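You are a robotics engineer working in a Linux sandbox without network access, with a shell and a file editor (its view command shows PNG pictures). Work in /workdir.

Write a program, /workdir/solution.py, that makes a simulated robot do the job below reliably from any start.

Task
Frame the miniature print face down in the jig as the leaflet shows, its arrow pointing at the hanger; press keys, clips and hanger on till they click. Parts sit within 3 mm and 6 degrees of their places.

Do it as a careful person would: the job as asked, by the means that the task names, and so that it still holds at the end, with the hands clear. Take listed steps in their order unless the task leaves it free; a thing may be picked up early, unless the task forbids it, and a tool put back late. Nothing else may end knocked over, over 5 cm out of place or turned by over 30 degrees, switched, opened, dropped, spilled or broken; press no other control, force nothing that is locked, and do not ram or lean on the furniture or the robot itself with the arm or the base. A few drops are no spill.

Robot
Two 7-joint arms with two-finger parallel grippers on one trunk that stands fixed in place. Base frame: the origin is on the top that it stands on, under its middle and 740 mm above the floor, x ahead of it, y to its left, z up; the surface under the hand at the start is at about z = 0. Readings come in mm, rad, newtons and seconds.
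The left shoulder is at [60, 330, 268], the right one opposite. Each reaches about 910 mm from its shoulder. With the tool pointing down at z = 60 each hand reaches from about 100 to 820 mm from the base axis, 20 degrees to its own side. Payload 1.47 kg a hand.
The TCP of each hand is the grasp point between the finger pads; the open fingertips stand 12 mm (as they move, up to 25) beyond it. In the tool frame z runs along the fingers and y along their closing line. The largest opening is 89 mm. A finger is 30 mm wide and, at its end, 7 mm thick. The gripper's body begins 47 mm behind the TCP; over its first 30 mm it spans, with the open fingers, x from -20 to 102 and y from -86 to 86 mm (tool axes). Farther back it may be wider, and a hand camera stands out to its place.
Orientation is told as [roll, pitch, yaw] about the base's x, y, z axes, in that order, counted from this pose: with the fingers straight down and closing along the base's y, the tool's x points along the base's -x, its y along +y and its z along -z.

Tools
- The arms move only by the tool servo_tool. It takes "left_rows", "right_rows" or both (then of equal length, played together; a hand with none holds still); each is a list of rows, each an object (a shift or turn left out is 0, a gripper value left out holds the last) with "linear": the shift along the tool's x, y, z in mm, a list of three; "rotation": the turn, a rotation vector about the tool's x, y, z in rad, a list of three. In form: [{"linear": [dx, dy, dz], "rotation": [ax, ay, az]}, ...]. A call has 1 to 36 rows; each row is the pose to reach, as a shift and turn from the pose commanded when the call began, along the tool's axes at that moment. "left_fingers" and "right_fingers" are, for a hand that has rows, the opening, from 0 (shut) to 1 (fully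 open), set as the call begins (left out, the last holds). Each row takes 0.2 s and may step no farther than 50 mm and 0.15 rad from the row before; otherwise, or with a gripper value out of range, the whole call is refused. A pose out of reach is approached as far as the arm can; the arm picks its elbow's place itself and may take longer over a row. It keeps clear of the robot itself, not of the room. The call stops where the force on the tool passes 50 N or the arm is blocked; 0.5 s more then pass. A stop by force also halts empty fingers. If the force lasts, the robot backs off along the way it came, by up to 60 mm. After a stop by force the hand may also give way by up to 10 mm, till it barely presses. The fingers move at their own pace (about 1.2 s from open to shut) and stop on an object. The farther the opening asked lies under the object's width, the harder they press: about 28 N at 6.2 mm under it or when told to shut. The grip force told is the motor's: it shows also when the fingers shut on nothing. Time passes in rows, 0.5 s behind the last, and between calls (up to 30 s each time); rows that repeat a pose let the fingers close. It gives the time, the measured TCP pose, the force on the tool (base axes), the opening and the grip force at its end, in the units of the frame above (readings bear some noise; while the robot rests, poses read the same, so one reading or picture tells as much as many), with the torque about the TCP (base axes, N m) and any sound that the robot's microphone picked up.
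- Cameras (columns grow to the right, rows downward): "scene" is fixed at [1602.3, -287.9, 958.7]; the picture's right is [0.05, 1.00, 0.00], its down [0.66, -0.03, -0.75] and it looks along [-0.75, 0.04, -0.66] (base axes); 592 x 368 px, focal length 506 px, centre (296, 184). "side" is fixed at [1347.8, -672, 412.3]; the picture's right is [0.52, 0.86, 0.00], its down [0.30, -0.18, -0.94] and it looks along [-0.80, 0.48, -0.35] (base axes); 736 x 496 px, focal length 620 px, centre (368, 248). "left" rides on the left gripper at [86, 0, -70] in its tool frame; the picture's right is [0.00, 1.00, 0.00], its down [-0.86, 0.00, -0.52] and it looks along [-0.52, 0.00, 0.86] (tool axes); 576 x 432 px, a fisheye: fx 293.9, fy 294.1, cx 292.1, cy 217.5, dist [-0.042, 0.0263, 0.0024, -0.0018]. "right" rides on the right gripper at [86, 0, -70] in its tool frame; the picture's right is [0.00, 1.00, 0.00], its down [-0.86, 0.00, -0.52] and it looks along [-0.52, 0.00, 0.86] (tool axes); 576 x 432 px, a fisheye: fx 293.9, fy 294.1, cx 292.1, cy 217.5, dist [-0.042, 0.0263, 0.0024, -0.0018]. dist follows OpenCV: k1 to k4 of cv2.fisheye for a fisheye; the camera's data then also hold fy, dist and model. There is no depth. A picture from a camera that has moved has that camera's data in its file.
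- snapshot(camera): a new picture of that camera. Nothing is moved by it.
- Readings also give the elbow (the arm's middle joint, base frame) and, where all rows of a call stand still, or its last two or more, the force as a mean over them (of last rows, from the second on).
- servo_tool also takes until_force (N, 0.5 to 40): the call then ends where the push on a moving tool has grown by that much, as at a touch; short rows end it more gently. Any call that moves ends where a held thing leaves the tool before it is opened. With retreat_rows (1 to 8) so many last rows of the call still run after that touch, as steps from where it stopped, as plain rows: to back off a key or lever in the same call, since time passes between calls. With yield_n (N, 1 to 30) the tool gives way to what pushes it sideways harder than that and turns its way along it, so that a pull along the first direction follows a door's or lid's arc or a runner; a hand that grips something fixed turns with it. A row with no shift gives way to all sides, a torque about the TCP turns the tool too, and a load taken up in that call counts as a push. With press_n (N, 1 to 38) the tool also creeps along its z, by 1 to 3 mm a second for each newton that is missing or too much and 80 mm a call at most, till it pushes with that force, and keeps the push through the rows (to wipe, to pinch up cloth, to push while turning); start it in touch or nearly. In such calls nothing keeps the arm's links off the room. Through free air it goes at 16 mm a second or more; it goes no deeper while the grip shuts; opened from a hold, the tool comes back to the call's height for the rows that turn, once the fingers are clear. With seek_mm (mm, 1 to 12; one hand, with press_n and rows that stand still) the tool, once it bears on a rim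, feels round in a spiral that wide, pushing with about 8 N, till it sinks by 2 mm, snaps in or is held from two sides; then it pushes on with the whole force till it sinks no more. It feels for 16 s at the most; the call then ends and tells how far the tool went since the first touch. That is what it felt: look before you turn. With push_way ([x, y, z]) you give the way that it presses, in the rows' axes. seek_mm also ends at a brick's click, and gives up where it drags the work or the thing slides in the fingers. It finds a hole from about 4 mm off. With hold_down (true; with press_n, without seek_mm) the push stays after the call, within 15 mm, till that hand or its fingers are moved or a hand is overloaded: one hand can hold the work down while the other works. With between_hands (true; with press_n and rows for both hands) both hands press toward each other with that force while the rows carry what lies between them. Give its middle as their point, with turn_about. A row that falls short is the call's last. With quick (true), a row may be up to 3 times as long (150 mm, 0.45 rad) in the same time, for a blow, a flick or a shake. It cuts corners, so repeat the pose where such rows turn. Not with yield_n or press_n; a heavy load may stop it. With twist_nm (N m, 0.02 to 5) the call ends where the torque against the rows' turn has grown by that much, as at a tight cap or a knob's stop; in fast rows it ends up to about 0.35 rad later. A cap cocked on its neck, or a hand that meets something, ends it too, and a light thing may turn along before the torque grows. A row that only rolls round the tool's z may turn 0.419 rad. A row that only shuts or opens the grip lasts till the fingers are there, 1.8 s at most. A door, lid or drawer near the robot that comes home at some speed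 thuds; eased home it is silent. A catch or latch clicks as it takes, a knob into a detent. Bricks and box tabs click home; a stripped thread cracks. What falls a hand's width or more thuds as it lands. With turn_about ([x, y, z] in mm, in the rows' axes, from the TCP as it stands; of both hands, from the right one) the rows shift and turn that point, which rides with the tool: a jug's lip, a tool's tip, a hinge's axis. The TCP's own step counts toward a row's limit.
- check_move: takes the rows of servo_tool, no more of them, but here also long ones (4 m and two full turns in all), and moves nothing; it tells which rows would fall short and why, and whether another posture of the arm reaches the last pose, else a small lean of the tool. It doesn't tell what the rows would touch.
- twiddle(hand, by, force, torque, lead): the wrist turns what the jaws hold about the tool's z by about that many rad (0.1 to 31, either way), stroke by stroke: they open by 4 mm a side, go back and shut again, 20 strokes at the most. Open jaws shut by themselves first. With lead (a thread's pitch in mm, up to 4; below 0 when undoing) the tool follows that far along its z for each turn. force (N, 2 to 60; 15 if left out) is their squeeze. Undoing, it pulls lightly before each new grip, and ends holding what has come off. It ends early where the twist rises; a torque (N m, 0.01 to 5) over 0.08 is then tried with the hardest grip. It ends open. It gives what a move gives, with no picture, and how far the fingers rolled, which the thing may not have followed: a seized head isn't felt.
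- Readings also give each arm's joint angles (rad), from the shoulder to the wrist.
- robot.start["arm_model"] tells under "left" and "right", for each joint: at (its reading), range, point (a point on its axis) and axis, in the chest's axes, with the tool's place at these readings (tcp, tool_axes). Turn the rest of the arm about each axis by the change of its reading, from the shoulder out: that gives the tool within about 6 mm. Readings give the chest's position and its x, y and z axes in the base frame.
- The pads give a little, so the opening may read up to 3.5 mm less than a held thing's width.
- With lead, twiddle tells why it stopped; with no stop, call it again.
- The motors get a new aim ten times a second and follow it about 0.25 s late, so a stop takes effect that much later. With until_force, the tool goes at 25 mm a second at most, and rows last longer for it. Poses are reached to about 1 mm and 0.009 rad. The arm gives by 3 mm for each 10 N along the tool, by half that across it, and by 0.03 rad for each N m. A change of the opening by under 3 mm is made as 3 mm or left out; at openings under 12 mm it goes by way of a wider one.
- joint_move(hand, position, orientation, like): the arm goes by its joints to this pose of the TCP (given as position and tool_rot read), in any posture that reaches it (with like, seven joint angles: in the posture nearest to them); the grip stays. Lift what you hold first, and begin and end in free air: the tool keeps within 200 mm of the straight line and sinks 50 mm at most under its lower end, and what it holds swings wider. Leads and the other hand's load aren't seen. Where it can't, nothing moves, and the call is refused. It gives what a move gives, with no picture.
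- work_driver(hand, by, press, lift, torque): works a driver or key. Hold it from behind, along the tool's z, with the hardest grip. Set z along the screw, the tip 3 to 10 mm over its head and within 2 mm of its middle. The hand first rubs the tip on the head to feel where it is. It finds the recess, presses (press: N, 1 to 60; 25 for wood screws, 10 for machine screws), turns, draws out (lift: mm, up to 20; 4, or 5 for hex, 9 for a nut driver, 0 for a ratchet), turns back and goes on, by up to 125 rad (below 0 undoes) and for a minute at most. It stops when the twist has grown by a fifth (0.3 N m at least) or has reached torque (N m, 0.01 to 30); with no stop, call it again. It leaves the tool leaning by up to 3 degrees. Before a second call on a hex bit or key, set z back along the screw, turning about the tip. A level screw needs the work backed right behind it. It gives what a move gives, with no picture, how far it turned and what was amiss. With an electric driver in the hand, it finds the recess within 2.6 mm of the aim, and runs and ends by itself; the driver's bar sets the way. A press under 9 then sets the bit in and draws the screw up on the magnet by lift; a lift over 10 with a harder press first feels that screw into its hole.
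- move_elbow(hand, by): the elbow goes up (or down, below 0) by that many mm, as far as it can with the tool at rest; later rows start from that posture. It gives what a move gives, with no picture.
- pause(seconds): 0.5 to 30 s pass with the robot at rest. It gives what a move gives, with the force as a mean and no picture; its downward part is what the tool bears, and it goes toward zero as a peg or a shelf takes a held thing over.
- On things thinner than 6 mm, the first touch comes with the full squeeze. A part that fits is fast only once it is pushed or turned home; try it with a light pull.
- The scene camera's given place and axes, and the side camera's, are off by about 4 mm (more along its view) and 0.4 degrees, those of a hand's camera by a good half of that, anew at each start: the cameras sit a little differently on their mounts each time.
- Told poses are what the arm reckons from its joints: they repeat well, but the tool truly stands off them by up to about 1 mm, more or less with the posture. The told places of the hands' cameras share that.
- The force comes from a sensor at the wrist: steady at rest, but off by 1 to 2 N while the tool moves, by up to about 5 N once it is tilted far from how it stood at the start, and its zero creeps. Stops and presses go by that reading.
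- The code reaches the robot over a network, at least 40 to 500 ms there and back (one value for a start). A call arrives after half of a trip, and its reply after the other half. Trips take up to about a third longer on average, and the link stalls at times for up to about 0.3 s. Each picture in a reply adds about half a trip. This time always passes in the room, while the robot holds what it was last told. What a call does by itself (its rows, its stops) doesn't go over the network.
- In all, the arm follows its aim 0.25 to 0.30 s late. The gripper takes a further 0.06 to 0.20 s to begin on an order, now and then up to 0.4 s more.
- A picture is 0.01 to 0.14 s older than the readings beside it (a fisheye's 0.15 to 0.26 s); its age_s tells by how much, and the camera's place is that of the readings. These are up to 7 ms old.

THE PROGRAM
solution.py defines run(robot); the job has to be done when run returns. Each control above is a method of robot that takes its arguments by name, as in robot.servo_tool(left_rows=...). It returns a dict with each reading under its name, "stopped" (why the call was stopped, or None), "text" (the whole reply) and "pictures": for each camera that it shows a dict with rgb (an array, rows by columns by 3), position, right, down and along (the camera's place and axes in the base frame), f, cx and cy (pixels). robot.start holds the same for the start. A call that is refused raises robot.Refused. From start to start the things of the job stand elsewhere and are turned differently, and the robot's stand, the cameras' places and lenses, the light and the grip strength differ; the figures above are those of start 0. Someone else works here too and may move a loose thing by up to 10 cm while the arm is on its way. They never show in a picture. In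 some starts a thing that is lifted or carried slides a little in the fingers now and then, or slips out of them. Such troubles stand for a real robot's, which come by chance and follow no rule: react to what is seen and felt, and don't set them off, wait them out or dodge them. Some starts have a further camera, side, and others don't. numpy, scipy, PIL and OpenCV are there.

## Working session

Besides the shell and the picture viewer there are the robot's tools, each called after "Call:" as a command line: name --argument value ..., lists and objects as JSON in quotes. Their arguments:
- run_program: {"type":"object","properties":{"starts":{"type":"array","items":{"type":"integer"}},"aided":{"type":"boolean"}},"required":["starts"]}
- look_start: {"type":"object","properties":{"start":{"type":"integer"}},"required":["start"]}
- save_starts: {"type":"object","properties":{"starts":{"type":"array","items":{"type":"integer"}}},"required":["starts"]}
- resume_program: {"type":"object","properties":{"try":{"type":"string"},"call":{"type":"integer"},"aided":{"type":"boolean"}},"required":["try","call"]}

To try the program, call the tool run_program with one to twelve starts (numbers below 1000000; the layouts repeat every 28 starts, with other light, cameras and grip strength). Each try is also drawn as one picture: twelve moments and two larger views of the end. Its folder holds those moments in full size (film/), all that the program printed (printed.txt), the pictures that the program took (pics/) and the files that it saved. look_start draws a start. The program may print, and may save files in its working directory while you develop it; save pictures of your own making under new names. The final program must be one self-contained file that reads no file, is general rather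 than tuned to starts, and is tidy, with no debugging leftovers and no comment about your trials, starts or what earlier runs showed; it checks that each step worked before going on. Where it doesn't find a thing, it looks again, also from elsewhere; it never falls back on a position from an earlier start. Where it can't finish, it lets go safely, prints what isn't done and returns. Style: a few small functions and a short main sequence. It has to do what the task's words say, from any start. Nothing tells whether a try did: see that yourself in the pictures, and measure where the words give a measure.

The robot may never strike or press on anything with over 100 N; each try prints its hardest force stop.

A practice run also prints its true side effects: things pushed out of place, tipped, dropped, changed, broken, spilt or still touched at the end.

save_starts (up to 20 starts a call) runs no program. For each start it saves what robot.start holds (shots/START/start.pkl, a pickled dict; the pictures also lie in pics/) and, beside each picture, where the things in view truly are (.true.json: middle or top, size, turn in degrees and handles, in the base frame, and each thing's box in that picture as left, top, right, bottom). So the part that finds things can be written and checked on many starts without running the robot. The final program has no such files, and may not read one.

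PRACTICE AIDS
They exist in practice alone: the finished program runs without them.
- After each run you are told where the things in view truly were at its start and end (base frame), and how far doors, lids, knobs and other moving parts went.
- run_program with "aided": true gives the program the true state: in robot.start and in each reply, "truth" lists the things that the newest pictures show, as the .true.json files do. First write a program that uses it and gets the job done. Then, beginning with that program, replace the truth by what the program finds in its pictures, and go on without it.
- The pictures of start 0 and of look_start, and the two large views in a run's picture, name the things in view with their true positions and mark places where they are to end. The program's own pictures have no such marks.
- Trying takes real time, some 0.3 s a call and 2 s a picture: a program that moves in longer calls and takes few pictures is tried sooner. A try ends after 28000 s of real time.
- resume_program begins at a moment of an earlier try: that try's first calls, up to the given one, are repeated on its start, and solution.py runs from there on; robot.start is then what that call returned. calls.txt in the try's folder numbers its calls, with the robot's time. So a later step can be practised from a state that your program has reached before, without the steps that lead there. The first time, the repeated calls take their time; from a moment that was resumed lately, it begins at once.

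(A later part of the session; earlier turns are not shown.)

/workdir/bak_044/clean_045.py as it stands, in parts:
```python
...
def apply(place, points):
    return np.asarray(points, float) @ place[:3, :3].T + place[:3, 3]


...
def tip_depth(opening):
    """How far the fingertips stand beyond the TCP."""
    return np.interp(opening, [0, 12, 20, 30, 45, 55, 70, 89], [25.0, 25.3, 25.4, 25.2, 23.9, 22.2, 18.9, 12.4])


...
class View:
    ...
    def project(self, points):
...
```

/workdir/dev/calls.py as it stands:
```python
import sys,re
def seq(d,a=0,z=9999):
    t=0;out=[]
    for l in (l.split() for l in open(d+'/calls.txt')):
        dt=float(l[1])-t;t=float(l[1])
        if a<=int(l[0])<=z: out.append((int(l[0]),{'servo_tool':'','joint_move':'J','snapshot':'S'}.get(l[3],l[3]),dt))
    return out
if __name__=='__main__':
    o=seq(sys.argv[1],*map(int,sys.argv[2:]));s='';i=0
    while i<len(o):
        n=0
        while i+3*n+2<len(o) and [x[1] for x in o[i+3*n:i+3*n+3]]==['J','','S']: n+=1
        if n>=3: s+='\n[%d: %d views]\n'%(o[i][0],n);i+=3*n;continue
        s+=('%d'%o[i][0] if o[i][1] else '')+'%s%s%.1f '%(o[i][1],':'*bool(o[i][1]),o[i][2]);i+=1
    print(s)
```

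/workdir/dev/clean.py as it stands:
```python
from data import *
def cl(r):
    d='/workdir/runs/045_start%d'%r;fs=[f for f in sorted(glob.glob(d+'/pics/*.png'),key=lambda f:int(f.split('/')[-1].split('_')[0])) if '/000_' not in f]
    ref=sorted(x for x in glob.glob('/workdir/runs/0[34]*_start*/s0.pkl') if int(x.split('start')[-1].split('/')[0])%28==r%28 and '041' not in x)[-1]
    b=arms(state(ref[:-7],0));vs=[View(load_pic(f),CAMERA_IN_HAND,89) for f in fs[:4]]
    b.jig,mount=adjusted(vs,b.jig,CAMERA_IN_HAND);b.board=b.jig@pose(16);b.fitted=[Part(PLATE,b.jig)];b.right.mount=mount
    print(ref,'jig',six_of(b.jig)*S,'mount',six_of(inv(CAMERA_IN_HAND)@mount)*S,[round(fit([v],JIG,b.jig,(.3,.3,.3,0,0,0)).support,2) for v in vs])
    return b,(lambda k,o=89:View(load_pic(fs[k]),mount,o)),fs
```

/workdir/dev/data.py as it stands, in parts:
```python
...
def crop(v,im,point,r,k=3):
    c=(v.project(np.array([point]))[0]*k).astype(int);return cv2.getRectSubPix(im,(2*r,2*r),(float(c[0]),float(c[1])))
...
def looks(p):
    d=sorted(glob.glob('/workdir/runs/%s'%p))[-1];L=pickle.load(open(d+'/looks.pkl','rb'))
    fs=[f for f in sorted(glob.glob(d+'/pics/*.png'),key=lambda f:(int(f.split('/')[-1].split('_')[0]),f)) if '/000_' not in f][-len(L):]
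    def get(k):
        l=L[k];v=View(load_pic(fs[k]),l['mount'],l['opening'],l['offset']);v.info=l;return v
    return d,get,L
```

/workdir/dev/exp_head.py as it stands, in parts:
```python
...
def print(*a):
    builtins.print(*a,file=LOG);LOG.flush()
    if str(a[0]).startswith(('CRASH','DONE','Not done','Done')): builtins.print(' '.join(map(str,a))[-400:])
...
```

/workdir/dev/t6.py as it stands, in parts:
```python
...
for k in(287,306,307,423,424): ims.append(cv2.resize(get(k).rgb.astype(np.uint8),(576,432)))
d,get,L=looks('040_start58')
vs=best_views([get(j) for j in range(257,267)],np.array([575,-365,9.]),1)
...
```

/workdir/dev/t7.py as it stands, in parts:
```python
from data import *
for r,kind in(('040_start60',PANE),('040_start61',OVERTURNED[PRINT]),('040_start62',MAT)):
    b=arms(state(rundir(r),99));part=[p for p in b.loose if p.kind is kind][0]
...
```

View /tmp/a.png

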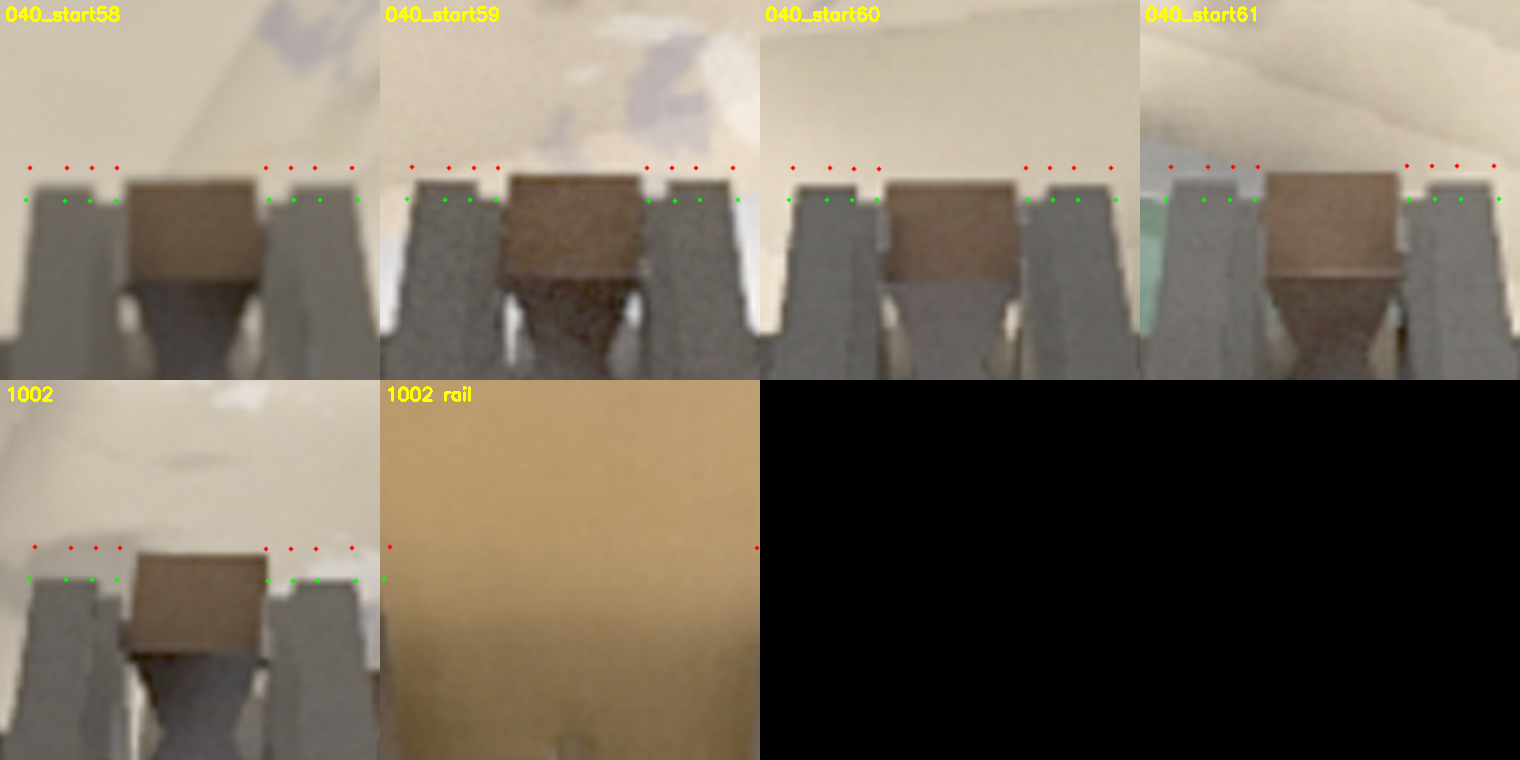

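```bash
cd /workdir; cat > solution.py <<'E'
import numpy as np
def show(tag,r):
    print(tag,'w',r['right_gripper_width'],r['right_position'],r['right_contact_force'],'STOP' if r['stopped'] else '')
def run(robot):
    r=robot.start;yaw=r['right_tool_rot'][2]
    def rows(d,n): return [{'linear':list(np.array(d,float)*(k+1)/n)} for k in range(n)]
    r=robot.servo_tool(right_rows=rows((0,0,-60),4),right_fingers=0)
    for tag,p,z in (('board',(660,-140),9),('plate',(530,-263),23),('board',(560,-130),9),('board',(420,-130),9),('board',(700,-330),9),('key',(689.5,-170),23)):
        r=robot.servo_tool(right_rows=rows((0,0,r['right_position'][2]-110),4))
        r=robot.joint_move(hand='right',position=[*p,110],orientation=[0,0,yaw],like=r['right_joint angles'])
        r=robot.servo_tool(right_rows=rows((0,0,110-z-25-14),4))
        r=robot.servo_tool(right_rows=rows((0,0,24),9),until_force=3);show(tag+' expect %d'%(z+25),r)
E
grep -h -m1 "  probe" runs/0[2-4]*/log.txt | awk '$3==0{printf "%.1f ",$2}'; echo
```

```text
-0.1 0.5 1.5 0.5 -0.2 0.9 0.5 0.6 1.0 1.3 1.1 0.5 0.6 0.6 0.6 0.9 0.8 0.8 0.3 0.3 0.5 0.9 1.3 1.1 0.9 1.7 0.5 1.0 0.6 0.7 0.7 -0.1 1.1 1.3 0.8 0.7 1.0 1.0 0.3 1.0 1.0 1.5 0.6 0.8 1.0 1.0 0.9 0.9 1.0 0.9 0.8 0.8 0.6 0.4 1.2 1.0 0.7 
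```

Call:
resume_program --try "045_start1002" --call 268

```text
start 1002: the program ran to its end; ended at 500 s after 25 calls; force stops 0; side effects: framing key2 is still touched; picture: runs/047_start1002/film.png
truly, at the start (base frame, mm): short frame rail middle [698.0, -557.0, 21.0], turned -135.0 degrees; long frame rail middle [737.0, -387.0, 21.0], turned 135.0 degrees; short frame rail middle [239.0, -97.0, 21.0], turned -135.0 degrees; long frame rail middle [424.0, -76.0, 21.0], turned -33.0 degrees; clear pane middle [580.0, -424.0, 18.0], turned 135.0 degrees; window mat middle [647.0, -491.0, 18.0], turned 135.0 degrees; miniature print middle [368.0, -212.0, 18.0], turned 135.0 degrees; backing board middle [341.0, -150.0, 24.0], turned 17.0 degrees; butterfly key middle [575.0, -63.0, 16.0], turned 139.0 degrees; butterfly key middle [630.0, -163.0, 16.0], turned -69.0 degrees; butterfly key middle [691.0, -169.0, 16.0], turned 102.0 degrees; butterfly key middle [453.0, 14.0, 16.0], turned -111.0 degrees; brass clip middle [830.0, -322.0, 15.0], turned -81.0 degrees; brass clip middle [658.0, -280.0, 15.0], turned -56.0 degrees; brass clip middle [339.0, 31.0, 15.0], turned -144.0 degrees; brass clip middle [370.0, 63.0, 15.0], turned 151.0 degrees
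truly, at the end (base frame, mm): short frame rail middle [478.0, -313.0, 35.0], turned -45.0 degrees; long frame rail middle [502.0, -232.0, 35.0], turned -135.0 degrees; short frame rail middle [582.0, -209.0, 35.0], turned 135.0 degrees; long frame rail middle [560.0, -290.0, 35.0], turned 45.0 degrees; clear pane middle [580.0, -424.0, 18.0], turned 135.0 degrees; window mat middle [647.0, -491.0, 18.0], turned 135.0 degrees; miniature print middle [368.0, -212.0, 18.0], turned 135.0 degrees; backing board middle [341.0, -150.0, 24.0], turned 17.0 degrees; butterfly key middle [575.0, -63.0, 16.0], turned 139.0 degrees; butterfly key middle [630.0, -163.0, 16.0], turned -69.0 degrees; butterfly key middle [691.0, -169.0, 16.0], turned 98.0 degrees; butterfly key middle [453.0, 14.0, 16.0], turned -111.0 degrees; brass clip middle [830.0, -322.0, 15.0], turned -81.0 degrees; brass clip middle [658.0, -280.0, 15.0], turned -56.0 degrees; brass clip middle [339.0, 31.0, 15.0], turned -144.0 degrees; brass clip middle [370.0, 63.0, 15.0], turned 151.0 degrees
board expect 34 w 0.0 [659.8, -139.9, 29.7] [-0.6, -0.7, 0.6] STOP
plate expect 48 w 0.0 [529.9, -262.8, 44.8] [-0.2, -0.5, 0.4] STOP
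board expect 34 w 0.0 [560.6, -129.6, 44.2] [0.4, 0.1, 0.3] STOP
board expect 34 w 0.0 [419.9, -130.6, 31.0] [-0.3, 0.1, 0.9] STOP
board expect 34 w 0.0 [699.5, -329.8, 29.5] [-0.3, 0.3, 0.5] STOP
key expect 48 w 0.0 [689.7, -169.9, 43.1] [0.0, 0.1, 0.9] STOP
```

```bash
cd /workdir; cp bak_044/clean_045.py solution.py; cat dev/p5_survey.py; sed -n 1,93p dev/p3_find.py
```

```text
# ---------------------------------------------------------------- looking around

def views_of(arm, aims, distance, lean):
    """A picture for each aim, a point and a yaw: from that side or from the nearest one that the arm has room for, if any."""
    views = []
    for point, yaw in aims:
        options = [camera_pose(point, distance + farther, yaw + turn, lean + more)
                   for farther, more in ((0, 0), (0, -0.2), (60, 0.1)) for turn in (0, 0.4, -0.4, 0.9, -0.9, 1.6, -1.6)]
        hand = next((hand for gap in (15, 8, 2) for hand in options if arm.room(hand) >= gap and arm.route(hand)), None)
        if hand is not None:
            arm.travel(hand)
            views.append(arm.look())
    return views


def adjusted(views, jig, mount):
    """The jig's pose and the camera's mount that suit all views: first as each view alone shows the jig, then edge by edge."""
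    for reach, alone in ((9.0, True), (4.0, True), (3.0, False), (2.0, False), (1.5, False), (1.5, False)):
        rows = []
        for view in views:
            view.place = view.hand @ mount
            strength, slopes = edge_profiles(view, JIG, jig, (), reach)
            offsets, weights = nearest_edges(strength, reach)
            if alone:
                own = max(narrowed([view], JIG, [jig @ pose(*shift) for shift in disc(4)[::5]], (7, 7, 5, 0, 0, 0.02)), key=lambda found: found.support)
                offsets, weights = slopes @ six_of(inv(jig) @ own.place), np.full(len(slopes), own.support ** 4)
            link = inv(jig) @ view.place
            by_mount = np.array([six_of(link @ step(-move) @ inv(link)) / 1e-4 for move in np.eye(6) * 1e-4]).T
            rows.append(np.c_[slopes[:, [0, 1, 5]], slopes @ by_mount, offsets, weights])
        rows = np.vstack(rows)
        change = robust_solve(rows[:, :9], rows[:, 9], rows[:, 10], reach, np.array([9, 9, 0.1, 3, 3, 3, 0.01, 0.01, 0.01]))
        jig, mount = jig @ pose(change[0], change[1], yaw=change[2]), mount @ step(change[3:])
    return jig, mount


def calibrate(arm, jig):
    """Finds the jig exactly, and how the camera sits on the hand, from pictures of the jig from all sides."""
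    for turn in (0, 0.5, -0.4):
        middle = apply(jig, (0, 0, PLATE_H))
        views = views_of(arm, [(middle, yaw_of(jig) + turn + side) for side in np.arange(-2, 2) * np.pi / 2], 180, 0.45)
        if len(views) > 2:
            jig, arm.mount = adjusted(views, jig, arm.mount)
            if min(fit([view], JIG, jig, (0.3, 0.3, 0.3, 0, 0, 0)).support for view in views) > 0.65:
                return jig
    raise Trouble("the jig can't be made out exactly")


def measure_leaflet(arm):
    """The leaflet's pose made exact by close pictures of its end beside the shoulder, where the arm has least room."""
    half, height = LEAFLET_SIZE[0] / 2, LEAFLET_SIZE[1]
    sheet, middle = Shape([(box(height / 2, half), -2, 0)], spacing=5), pose(*leaflet_points(0.0, height / 2), pitch=np.pi / 2 - LEAFLET_LEAN)
    end = np.sign(apply(inv(arm.leaflet), arm.shoulder)[1])
    point = apply(arm.leaflet, leaflet_points(end * half, 0.7 * height))
    views = views_of(arm, [(point, yaw_of(arm.leaflet) + end * turn) for turn in (0.1, 0.7)], 260, 0.5)
    found = fit(views, sheet, arm.leaflet @ middle, (6, 10, 10, 0.02, 0.02, 0.03))
    found = fit(views, sheet, found.place, (3, 3, 3, 0.01, 0.01, 0.01))
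    print('leaflet', len(views), found.support, six_of(inv(arm.leaflet) @ found.place @ inv(middle)))
    return found.place @ inv(middle) if found.support > 0.55 and len(views) > 1 else arm.leaflet


def survey_views(arm, board, turn):
    spots = [(-66, y) for y in (50, 190, 330)] + [(84, y) for y in (330, 190, 50, -100, -250)] + [(-66, -250), (-66, -100)]
    return views_of(arm, [(apply(board, (x, y, 0)), yaw_of(board) - np.pi / 2 + turn) for x, y in spots], 250, 0.15)


# ---------------------------------------------------------------- searching top views

def ground(origin, half, z, cell):
    """Grid of points at height z around origin, rows along its y."""
    x, y = np.meshgrid(*(np.arange(-int(size / cell), int(size / cell) + 1) * cell for size in half))
    return apply(origin, np.dstack([x, y, np.full(x.shape, z - origin[2, 3])]))


def top_view(views, images, points, levels=(0,)):
    """What the images show at all these levels over each point, near and steep views counting most."""
    total, weights = 0, 0
    for view, image in zip(views, images):
        rays = view.place[:3, 3] - points
        pixels = [view.project(points + (0, 0, level)) for level in levels]
        seen = np.min([read(view.free, each, cv2.INTER_NEAREST) for each in pixels], 0)
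        weight = seen * (rays[..., 2] * view.lens["f"] / (rays ** 2).sum(-1)) ** 2
        total, weights = total + weight * np.min([read(image, each) for each in pixels], 0), weights + weight
    return (total / np.maximum(weights, 1e-9)).astype(np.float32)


def pattern(shape, yaw, cell, rim):
    """Filter that rewards the shape's footprint and punishes a rim around it."""
    size = shape.radius + rim + cell
    inside = np.isfinite(shape.span(ground(pose(yaw=-yaw), (size, size), 0, cell))[1])
    around = (cv2.distanceTransform(np.uint8(~inside), cv2.DIST_L2, 3) * cell <= rim) & ~inside
    return np.float32(inside / inside.sum() - around / around.sum())


def matches(evidence, points, shape, rim, count):
    """The best matches of the shape's footprint in a top view, as (score, pose)."""
    across = points[0, 1] - points[0, 0]
    cell, base = np.linalg.norm(across), np.arctan2(across[1], across[0])
    best, turns = np.full(evidence.shape, -1, np.float32), np.zeros(evidence.shape)
    for yaw in np.arange(0, shape.period, min(0.26, 2.5 * cell / shape.radius)):
        score = cv2.filter2D(evidence, -1, pattern(shape, yaw, cell, rim), borderType=cv2.BORDER_CONSTANT)
        turns[score > best] = yaw
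        best = np.maximum(best, score)
    found = []
    for _ in range(count):
        row, col = np.unravel_index(best.argmax(), best.shape)
        found.append((float(best[row, col]), pose(*points[row, col], yaw=base + turns[row, col])))
        cv2.circle(best, (int(col), int(row)), int(0.6 * shape.radius / cell), -1, -1)
    return found


def ramp(value, low, high):
    return np.clip((value - low) / (high - low), 0, 1)


def find_jig(views):
    """The jig, from its four green corners, with x pointing away from the robot; or None."""
    logs = [np.log(cv2.GaussianBlur(view.rgb, (0, 0), 0.7) + 10) for view in views]
    green = [ramp(log[..., 1] - log[..., 0], 0.05, 0.25) for log in logs]
    points = ground(pose(500, -200), (400, 500), BOARD_Z + JIG.height, 3.0)
    score, place = matches(top_view(views, green, points), points, JIG_CORNERS, 15, 1)[0]
    if score < 0.25:
        return None
    return fit(views, JIG, pose(*place[:2, 3], BOARD_Z, wrap(yaw_of(place), np.pi)), (9, 9, 0, 0, 0, 0.06)).place


def leaflet_points(along, up):
    """Points of the leaflet in its own frame: origin in the middle of its foot, x toward the reader."""
    along, up = np.broadcast_arrays(along, up)
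    return np.stack([-up * np.sin(LEAFLET_LEAN), along, up * np.cos(LEAFLET_LEAN)], -1)


def find_leaflet(views, jig):
    """The leaflet that leans behind the board, from its four edges."""
    share = np.linspace(0.03, 0.97, 20)
    half, height = LEAFLET_SIZE[0] / 2, LEAFLET_SIZE[1]
    points = np.vstack([leaflet_points(half * (2 * share - 1), up) for up in (0, height)]
                       + [leaflet_points(along, height * share) for along in (-half, half)])
    ways = np.repeat([leaflet_points(1.0, 0.0), leaflet_points(0.0, 1.0)], 40, axis=0)
    middle = apply(jig, (-200, 0, -BOARD_Z))
    shifts = ground(pose(yaw=yaw_of(jig)), (80, 160), 0, 5.0).reshape(-1, 1, 3)
    places = [pose(*middle, yaw_of(jig) + turn) for turn in np.arange(-0.4, 0.4, 0.025)]
    table = np.zeros((len(places), len(shifts)))
    for view in views:
        blur = 4.5 * view.lens["f"] / np.linalg.norm(view.place[:3, 3] - middle)
        soft = cv2.GaussianBlur(view.rgb, (0, 0), blur) * blur / 8
        slopes = [cv2.Sobel(soft, -1, *order) * view.free[..., None] for order in ((1, 0), (0, 1))]
        for scores, place in zip(table, places):
            way = view.project(apply(place, points + ways)) - view.project(apply(place, points))
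            way /= np.linalg.norm(way, axis=1, keepdims=True) + 1e-9
            pixels = view.project(apply(place, points) + shifts)
            by_col, by_row = (read(slope, pixels) for slope in slopes)
            across = np.linalg.norm(by_col * way[:, 1:] - by_row * way[:, :1], axis=2)
            along = np.linalg.norm(by_col * way[:, :1] + by_row * way[:, 1:], axis=2)
            scores += np.clip(across - 2 * along, 0, 8).mean(1)
    turn, shift = np.unravel_index(table.argmax(), table.shape)
    return pose(*shifts[shift, 0]) @ places[turn]
```

```bash
cd /workdir/dev; cmp ../solution.py ../bak_044/clean_045.py; python3 - <<'E' 2>&1 | cut -c1-170
from clean import *
ims=[]
def one(v,o,tag):
    k=8;im=cv2.resize((255*(v.rgb/255)**.5).astype(np.uint8),None,fx=k,fy=k,interpolation=cv2.INTER_CUBIC);t=-tip_depth(o)
    for z,col in((t,(255,0,0)),(t+2,(0,0,255)),(t+4,(0,255,0))):
        for p in v.project(apply(v.hand,np.array([(15,o/2+y,z) for y in(0,2,4,7)],float))): cv2.circle(im,tuple(int(x) for x in (p+.5)*k),2,col,-1)
    c=crop(v,im,apply(v.hand,np.array([15,o/2+3,t+2])),120,k);cv2.putText(c,tag,(5,20),0,.6,(255,255,0),2);ims.append(c)
for r in range(1000,1012):
    try: b,get,fs=cl(r);one(get(8),88.8,str(r))
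    except Exception as e: print(r,e)
for r in('040_start58','040_start59','040_start60','040_start61','040_start62','040_start63'):
    d,get,L=looks(r);one(get(8),88.8,r)
show(ims,6)
E
```

```text
/workdir/runs/036_start48/s0.pkl jig [ 529.19 -260.82    9.     -0.     -0.     44.93] mount [ 0.02  0.39  1.14  0.03 -0.11 -0.02] [np.float32(0.95), np.float32(0.95), np
/workdir/runs/036_start49/s0.pkl jig [ 530.32 -259.81    9.      0.     -0.     45.02] mount [-1.05  0.52 -3.12 -0.11  0.14  0.18] [np.float32(0.91), np.float32(0.91), np
/workdir/runs/036_start50/s0.pkl jig [ 529.99 -263.44    9.      0.      0.     44.75] mount [ 2.51  0.29 -0.39 -0.09  0.04 -0.12] [np.float32(0.94), np.float32(0.93), np
/workdir/runs/036_start51/s0.pkl jig [ 530.09 -263.18    9.     -0.     -0.     44.9 ] mount [-1.26  0.63 -0.68 -0.03 -0.23 -0.11] [np.float32(0.91), np.float32(0.95), np
/workdir/runs/037_start52/s0.pkl jig [ 530.96 -260.36    9.     -0.     -0.     45.07] mount [ 0.09 -1.4  -2.78  0.15  0.06 -0.11] [np.float32(0.93), np.float32(0.81), np
/workdir/runs/037_start53/s0.pkl jig [ 496.65 -296.87    9.      0.      0.     45.  ] mount [2.37 2.72 1.85 0.18 0.14 0.01] [np.float32(0.97), np.float32(0.96), np.float
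/workdir/runs/037_start54/s0.pkl jig [ 458.83 -260.66    9.     -0.      0.     45.29] mount [ 1.65  1.25  2.26  0.03 -0.14 -0.32] [np.float32(0.9), np.float32(0.89), np.
/workdir/runs/037_start55/s0.pkl jig [ 529.11 -260.16    9.      0.     -0.     45.42] mount [-0.02 -0.07 -0.15 -0.13 -0.15 -0.06] [np.float32(0.94), np.float32(0.87), np
/workdir/runs/037_start56/s0.pkl jig [ 530.5  -262.95    9.     -0.      0.     44.8 ] mount [-0.85 -2.72 -3.59 -0.09 -0.18 -0.01] [np.float32(0.92), np.float32(0.88), np
/workdir/runs/037_start57/s0.pkl jig [ 528.9  -261.95    9.      0.      0.     44.98] mount [-2.17 -0.98  0.27 -0.   -0.06  0.01] [np.float32(0.96), np.float32(0.95), np
/workdir/runs/040_start58/s0.pkl jig [ 529.06 -259.61    9.      0.     -0.     44.97] mount [ 0.14 -1.3  -2.86  0.02 -0.2   0.02] [np.float32(0.95), np.float32(0.9), np.
/workdir/runs/040_start59/s0.pkl jig [ 532.22 -262.03    9.      0.      0.     44.95] mount [ 1.23 -0.45  3.58 -0.05  0.15 -0.04] [np.float32(0.94), np.float32(0.88), np
```

View /tmp/a.png

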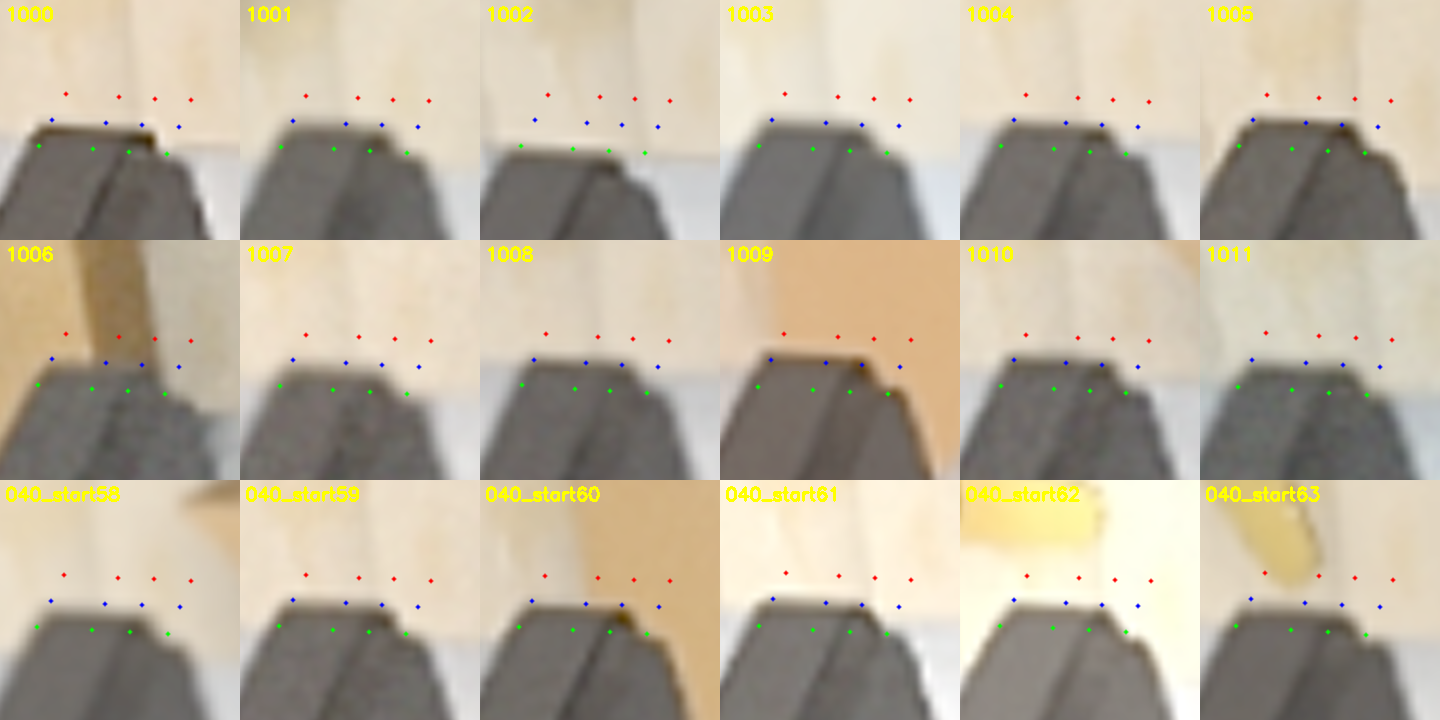

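```bash
cd /workdir/dev; python3 - <<'E' 2>&1 | cut -c1-600
from clean import *
import calls
ims=[]
for r in range(1000,1012):
    d='/workdir/runs/045_start%d'%r
    fs=[f for f in sorted(glob.glob(d+'/pics/*.png'),key=lambda f:int(f.split('/')[-1].split('_')[0])) if '/000_' not in f]
    sq=calls.seq(d);snaps=[c[0] for c in sq if c[1]=='S']
    for k,f in enumerate(fs):
        if 'left' in f:
            c=snaps[k];print(r,k,c,' '.join('%s%.1f'%(x[1],x[2]) for x in sq[c:c+24]))
            ims.append(cv2.imread(fs[k+2])[...,::-1].copy());cv2.putText(ims[-1],str(r),(5,20),0,.6,(255,255,0),2)
show(ims[:6],3)
E
```

```text
1000 79 401 1.8 1.8 2.2 1.9 1.1 J3.8 1.2 3.7 J2.4 1.2 3.7 S0.1 2.3 S0.2 1.9 1.8 1.8 1.3 3.2 J1.7 1.3 3.2 S0.2 J1.8
1001 83 425 1.9 1.9 2.2 1.9 1.2 J3.9 1.3 3.8 J2.3 1.4 3.7 S0.2 2.4 S0.2 2.0 2.0 1.9 1.3 3.4 J1.8 1.3 3.4 S0.2 J2.0
1002 320 1331 2.1 1.9 1.9 1.9 1.2 J2.0 1.3 3.7 J2.5 1.3 3.7 S0.2 2.2 S0.1 2.0 2.4 1.5 0.9 3.3 0.9 J1.7 1.5 J1.6 0.9
1003 70 369 2.0 2.1 2.1 2.0 1.4 J4.0 1.5 3.9 J2.5 1.5 3.9 S0.4 2.6 S0.4 2.2 2.3 2.0 1.5 3.6 J2.0 1.5 3.4 S0.3 J2.4
1004 69 370 2.1 2.0 2.3 2.2 1.3 J4.0 1.5 3.9 J2.5 1.5 3.9 S0.4 2.6 S0.4 2.3 1.7 2.1 1.5 3.6 J2.0 1.5 3.5 S0.4 J2.2
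1005 112 538 1.8 1.8 2.3 1.9 1.1 J3.9 1.3 3.6 J2.4 1.3 3.6 S0.1 2.4 S0.1 1.9 2.1 1.8 1.4 3.3 J1.9 1.3 3.2 S0.1 J2.8
1006 86 425 2.0 2.0 2.0 2.0 1.3 J4.2 1.4 3.8 J2.4 1.4 3.9 S0.3 2.3 S0.3 2.2 2.3 2.0 1.4 3.4 J1.9 1.4 3.4 S0.2 J2.1
1007 92 468 2.1 2.1 2.0 2.1 1.4 J4.1 1.5 4.0 J2.5 1.6 3.8 S0.3 2.5 S0.4 2.3 1.9 1.8 1.5 3.5 J2.0 1.6 3.4 S0.3 J2.3
1008 91 447 2.0 2.0 2.1 2.0 1.3 J2.1 1.4 3.9 J2.4 1.5 3.8 S0.4 2.6 S0.4 2.1 2.1 2.0 1.5 3.4 J2.0 1.5 3.5 S0.3 J5.0
1009 75 428 1.8 1.9 1.7 1.3 0.9 2.3 1.0 J5.0 1.4 1.3 1.3 J5.8 1.3 S0.2 J1.6 1.3 S0.2 J1.5 1.3 S0.2 J1.8 1.3 S0.4 J2.3
1009 86 475 1.9 1.9 2.3 1.9 1.3 J2.6 2.0 3.7 J2.4 1.3 3.7 S0.2 2.4 S0.2 2.0 1.8 1.9 1.3 3.3 J1.8 1.4 3.3 S0.1 J4.8
1011 103 493 1.7 1.9 1.8 1.9 1.1 J3.9 1.2 3.6 J2.3 1.3 3.7 S0.1 2.3 S0.1 2.0 1.9 1.8 1.3 3.2 J1.8 1.2 3.3 S0.1 J2.1
```

View /tmp/a.png

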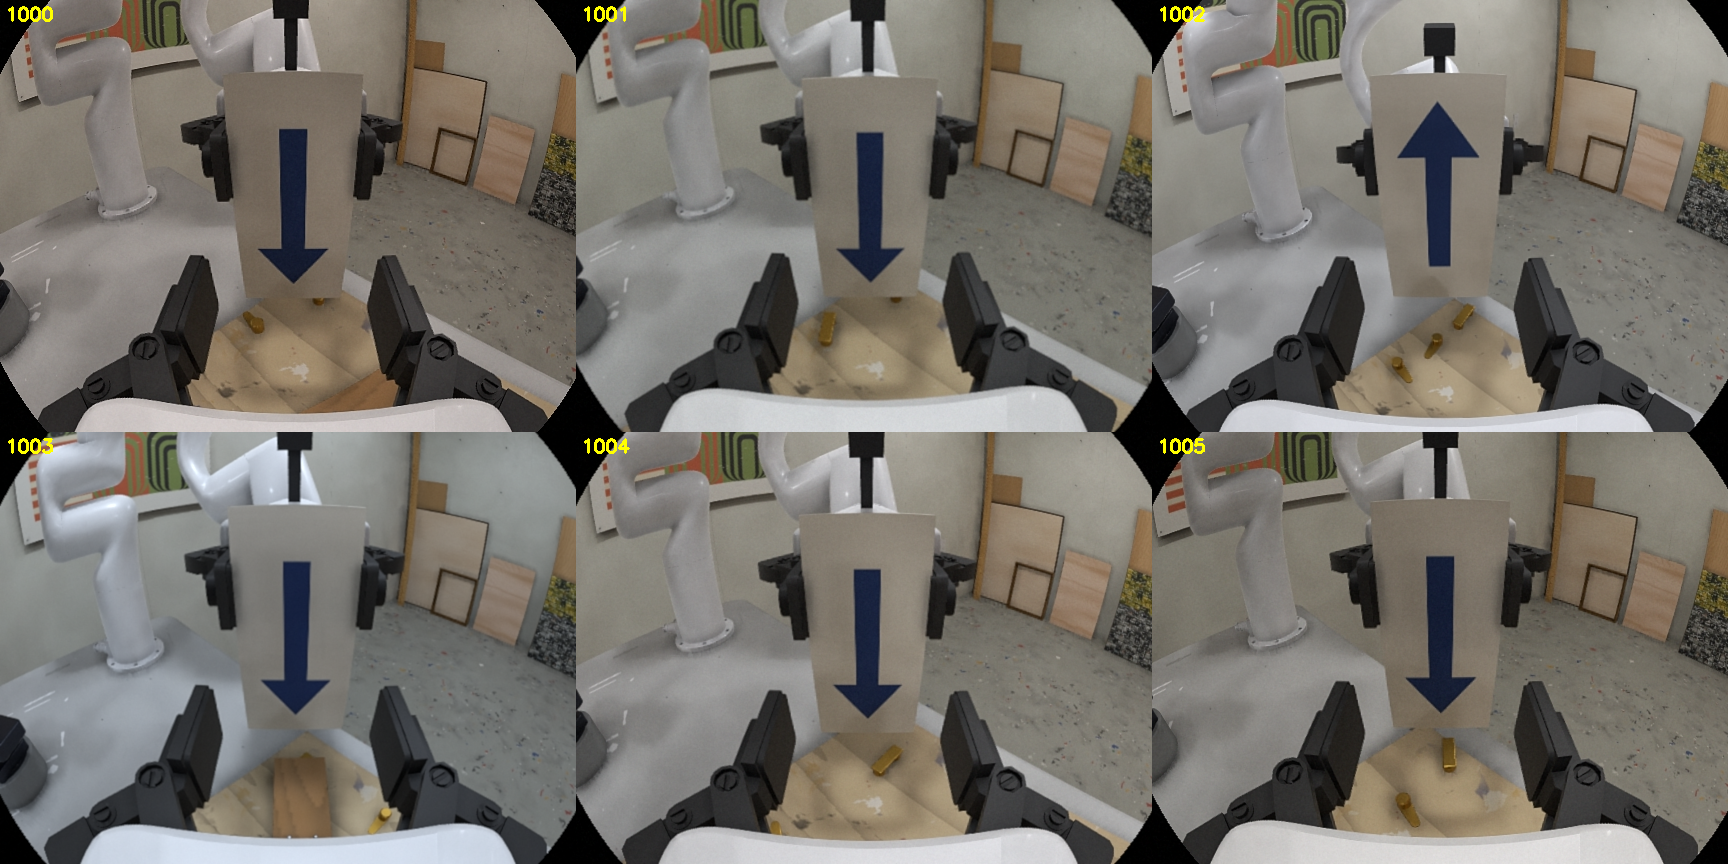

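```bash
cd /workdir/runs; python3 /workdir/dev/calls.py 045_start1010 170 900; cat 045_start1010/printed.txt
```

```text
2.4 2.1 172S:0.4 1.4 174J:3.7 1.6 176S:0.4 1.5 1.5 179S:0.4 1.5 1.5 182S:0.4 1.5 2.0 1.3 2.2 1.4 1.7 1.3 2.5 191S:0.4 6.0 193J:3.7 2.1 2.8 196S:0.3 2.2 2.2 2.3 2.1 201S:0.5 2.4 203J:3.5 204J:3.0 3.4 2.7 1.9 1.3 209J:3.2 1.5 3.1 212S:0.4 2.2 2.1 2.1 2.1 217S:0.4 1.5 219J:2.7 2.3 221S:0.5 1.5 1.5 224S:0.4 1.5 1.9 1.4 2.2 1.4 1.9 1.4 2.5 233S:0.4 234J:5.2 1.6 2.5 237S:0.4 2.2 2.1 2.2 2.2 242S:0.4 1.5 244J:4.0 2.0 1.1 247J:2.9 1.5 2.5 250S:0.4 2.1 2.3 2.5 2.2 255S:0.3 1.4 257J:4.3 1.5 259S:0.5 1.4 1.5 262S:0.4 2.2 2.3 2.1 1.7 1.2 1.4 269J:7.3 1.6 2.5 272S:0.4 2.2 2.1 2.0 2.1 277S:0.5 1.4 279J:2.5 1.6 281S:0.4 1.5 1.6 284S:0.4 1.6 1.6 287S:0.4 2.9 1.7 1.1 5.5 292J:3.4 2.0 2.9 295S:0.5 2.1 2.1 2.4 2.2 300S:0.4 1.6 302J:2.3 1.7 2.9 2.0 1.3 1.3 308J:2.9 1.6 2.3 311S:0.4 2.1 2.1 2.4 2.2 316S:0.3 1.4 318J:2.5 1.7 320S:0.3 1.5 1.5 323S:0.4 2.2 2.3 2.1 12.7 2.3 2.1 2.0 1.1 332J:1.7 1.5 1.1 2.4 1.7 1.1 1.7 1.9 17.5 2.3 2.2 1.1 1.7 1.8 1.2 2.6 1.1 1.1 1.6 1.5 1.6 
[353: 11 views]
1.6 387J:3.7 1.8 389S:0.3 1.3 391J:6.0 1.5 393S:0.4 10.3 395J:3.1 1.7 397S:0.3 1.4 399J:3.6 1.6 401S:0.5 1.4 403J:6.0 1.5 405S:0.4 9.7 
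[407: 3 views]
13.3 417J:3.6 1.6 3.1 2.6 2.2 422J:1.7 1.7 1.2 1.3 1.5 3.7 1.6 
[429: 11 views]
1.4 463J:3.8 1.5 465S:0.4 1.3 467J:6.2 1.5 469S:0.6 4.1 471J:5.5 1.5 2.3 474S:0.4 2.1 2.2 2.3 2.1 479S:0.5 1.6 481J:3.6 482J:3.3 2.0 3.0 1.9 1.4 3.3 1.1 
[489: 11 views]
1.4 523J:3.7 1.7 525S:0.4 1.4 527J:6.8 1.5 529S:0.5 4.2 531J:4.1 1.5 2.6 534S:0.4 2.1 2.1 2.1 2.2 539S:0.3 1.4 541J:1.4 1.5 543S:0.4 1.3 1.5 546S:0.4 2.0 2.4 2.2 17.9 2.3 2.1 1.8 1.3 555J:1.2 1.5 1.1 2.3 2.6 2.3 2.3 2.3 2.4 2.3 2.7 1.2 1.7 2.5 2.3 2.5 2.3 2.3 2.4 2.7 1.1 1.8 2.5 2.4 2.3 2.3 2.4 2.3 2.7 1.3 2.5 1.2 2.5 588S:0.4 589J:3.9 1.5 1.9 592S:0.4 2.1 2.1 2.3 2.2 597S:0.5 598J:7.6 1.7 2.6 1.8 1.3 1.2 1.1 1.6 2.9 1.5 
[608: 10 views]
638J:10.5 1.5 2.6 641S:0.5 2.1 2.2 2.3 2.2 646S:0.3 4.2 2.0 1.1 1.3 1.6 3.2 1.6 
[654: 11 views]
1.7 688J:3.8 1.7 690S:0.4 1.3 692J:6.0 1.5 694S:0.4 11.4 696J:3.0 2.4 698S:0.4 1.3 700J:3.8 1.6 702S:0.3 1.4 704J:6.0 1.5 706S:0.4 8.7 708J:3.5 1.5 710S:0.4 1.5 712J:3.8 1.5 714S:0.4 1.4 716J:6.1 1.6 718S:0.4 17.1 1.4 721J:4.5 1.7 2.8 1.2 1.3 3.6 1.1 1.2 4.0 1.2 
[731: 11 views]
1.3 765J:3.7 1.5 767S:0.4 1.4 769J:5.9 1.5 771S:0.4 9.7 773J:4.5 1.5 775S:0.4 1.6 777J:3.6 1.8 779S:0.4 1.3 781J:5.9 1.6 783S:0.4 9.3 785J:3.4 1.7 787S:0.4 1.6 789J:3.6 1.8 791S:0.4 1.6 793J:6.1 1.7 795S:0.4 10.6 797J:3.5 1.5 799S:0.4 1.3 801J:3.5 1.6 803S:0.4 1.3 805J:6.1 1.6 807S:0.3 10.2 809J:3.6 1.6 811S:0.4 1.4 813J:3.6 1.5 815S:0.4 1.4 817J:6.0 1.5 819S:0.5 10.6 821J:3.6 1.5 823S:0.4 1.3 825J:3.5 1.6 827S:0.4 1.4 829J:6.0 1.6 831S:0.4 10.4 833J:4.0 1.5 835S:0.4 1.6 837J:3.7 1.8 839S:0.4 1.3 841J:6.0 1.5 843S:0.4 9.9 845J:2.5 1.5 847S:0.4 1.3 849J:3.8 1.5 851S:0.5 1.3 853J:6.0 1.6 855S:0.5 12.9 857J:6.8 1.6 2.5 860S:0.4 2.2 2.1 2.1 2.2 865S:0.3 1.4 867J:1.6 1.7 2.8 2.0 1.3 3.4 1.1 
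[874: 9 views]

Not done: no key is in sight and free, so these are not fitted: key, pane, mat, print, backing, clip, clip, clip, clip, hanger
Not done: a key didn't click
Not done: a key didn't click
Not done: a key didn't click
```

```bash
cd /workdir/dev; cat > /tmp/m.py <<'E'
import sys;sys.path.insert(0,'/workdir/dev')
from clean import *
import calls
r=int(sys.argv[1]);d='/workdir/runs/045_start%d'%r
fs=[f for f in sorted(glob.glob(d+'/pics/*.png'),key=lambda f:int(f.split('/')[-1].split('_')[0])) if '/000_' not in f]
snaps=[c[0] for c in calls.seq(d) if c[1]=='S'];ims=[]
for c in map(int,sys.argv[2:]):
    im=cv2.imread(fs[snaps.index(c)])[...,::-1].copy();cv2.putText(im,'%d #%d'%(c,snaps.index(c)),(5,20),0,.6,(255,255,0),2);ims.append(im)
show(ims,3)
E
python3 /tmp/m.py 1010 262 287 323 389 397 474 534 546 588
```

```text
(no output)
```

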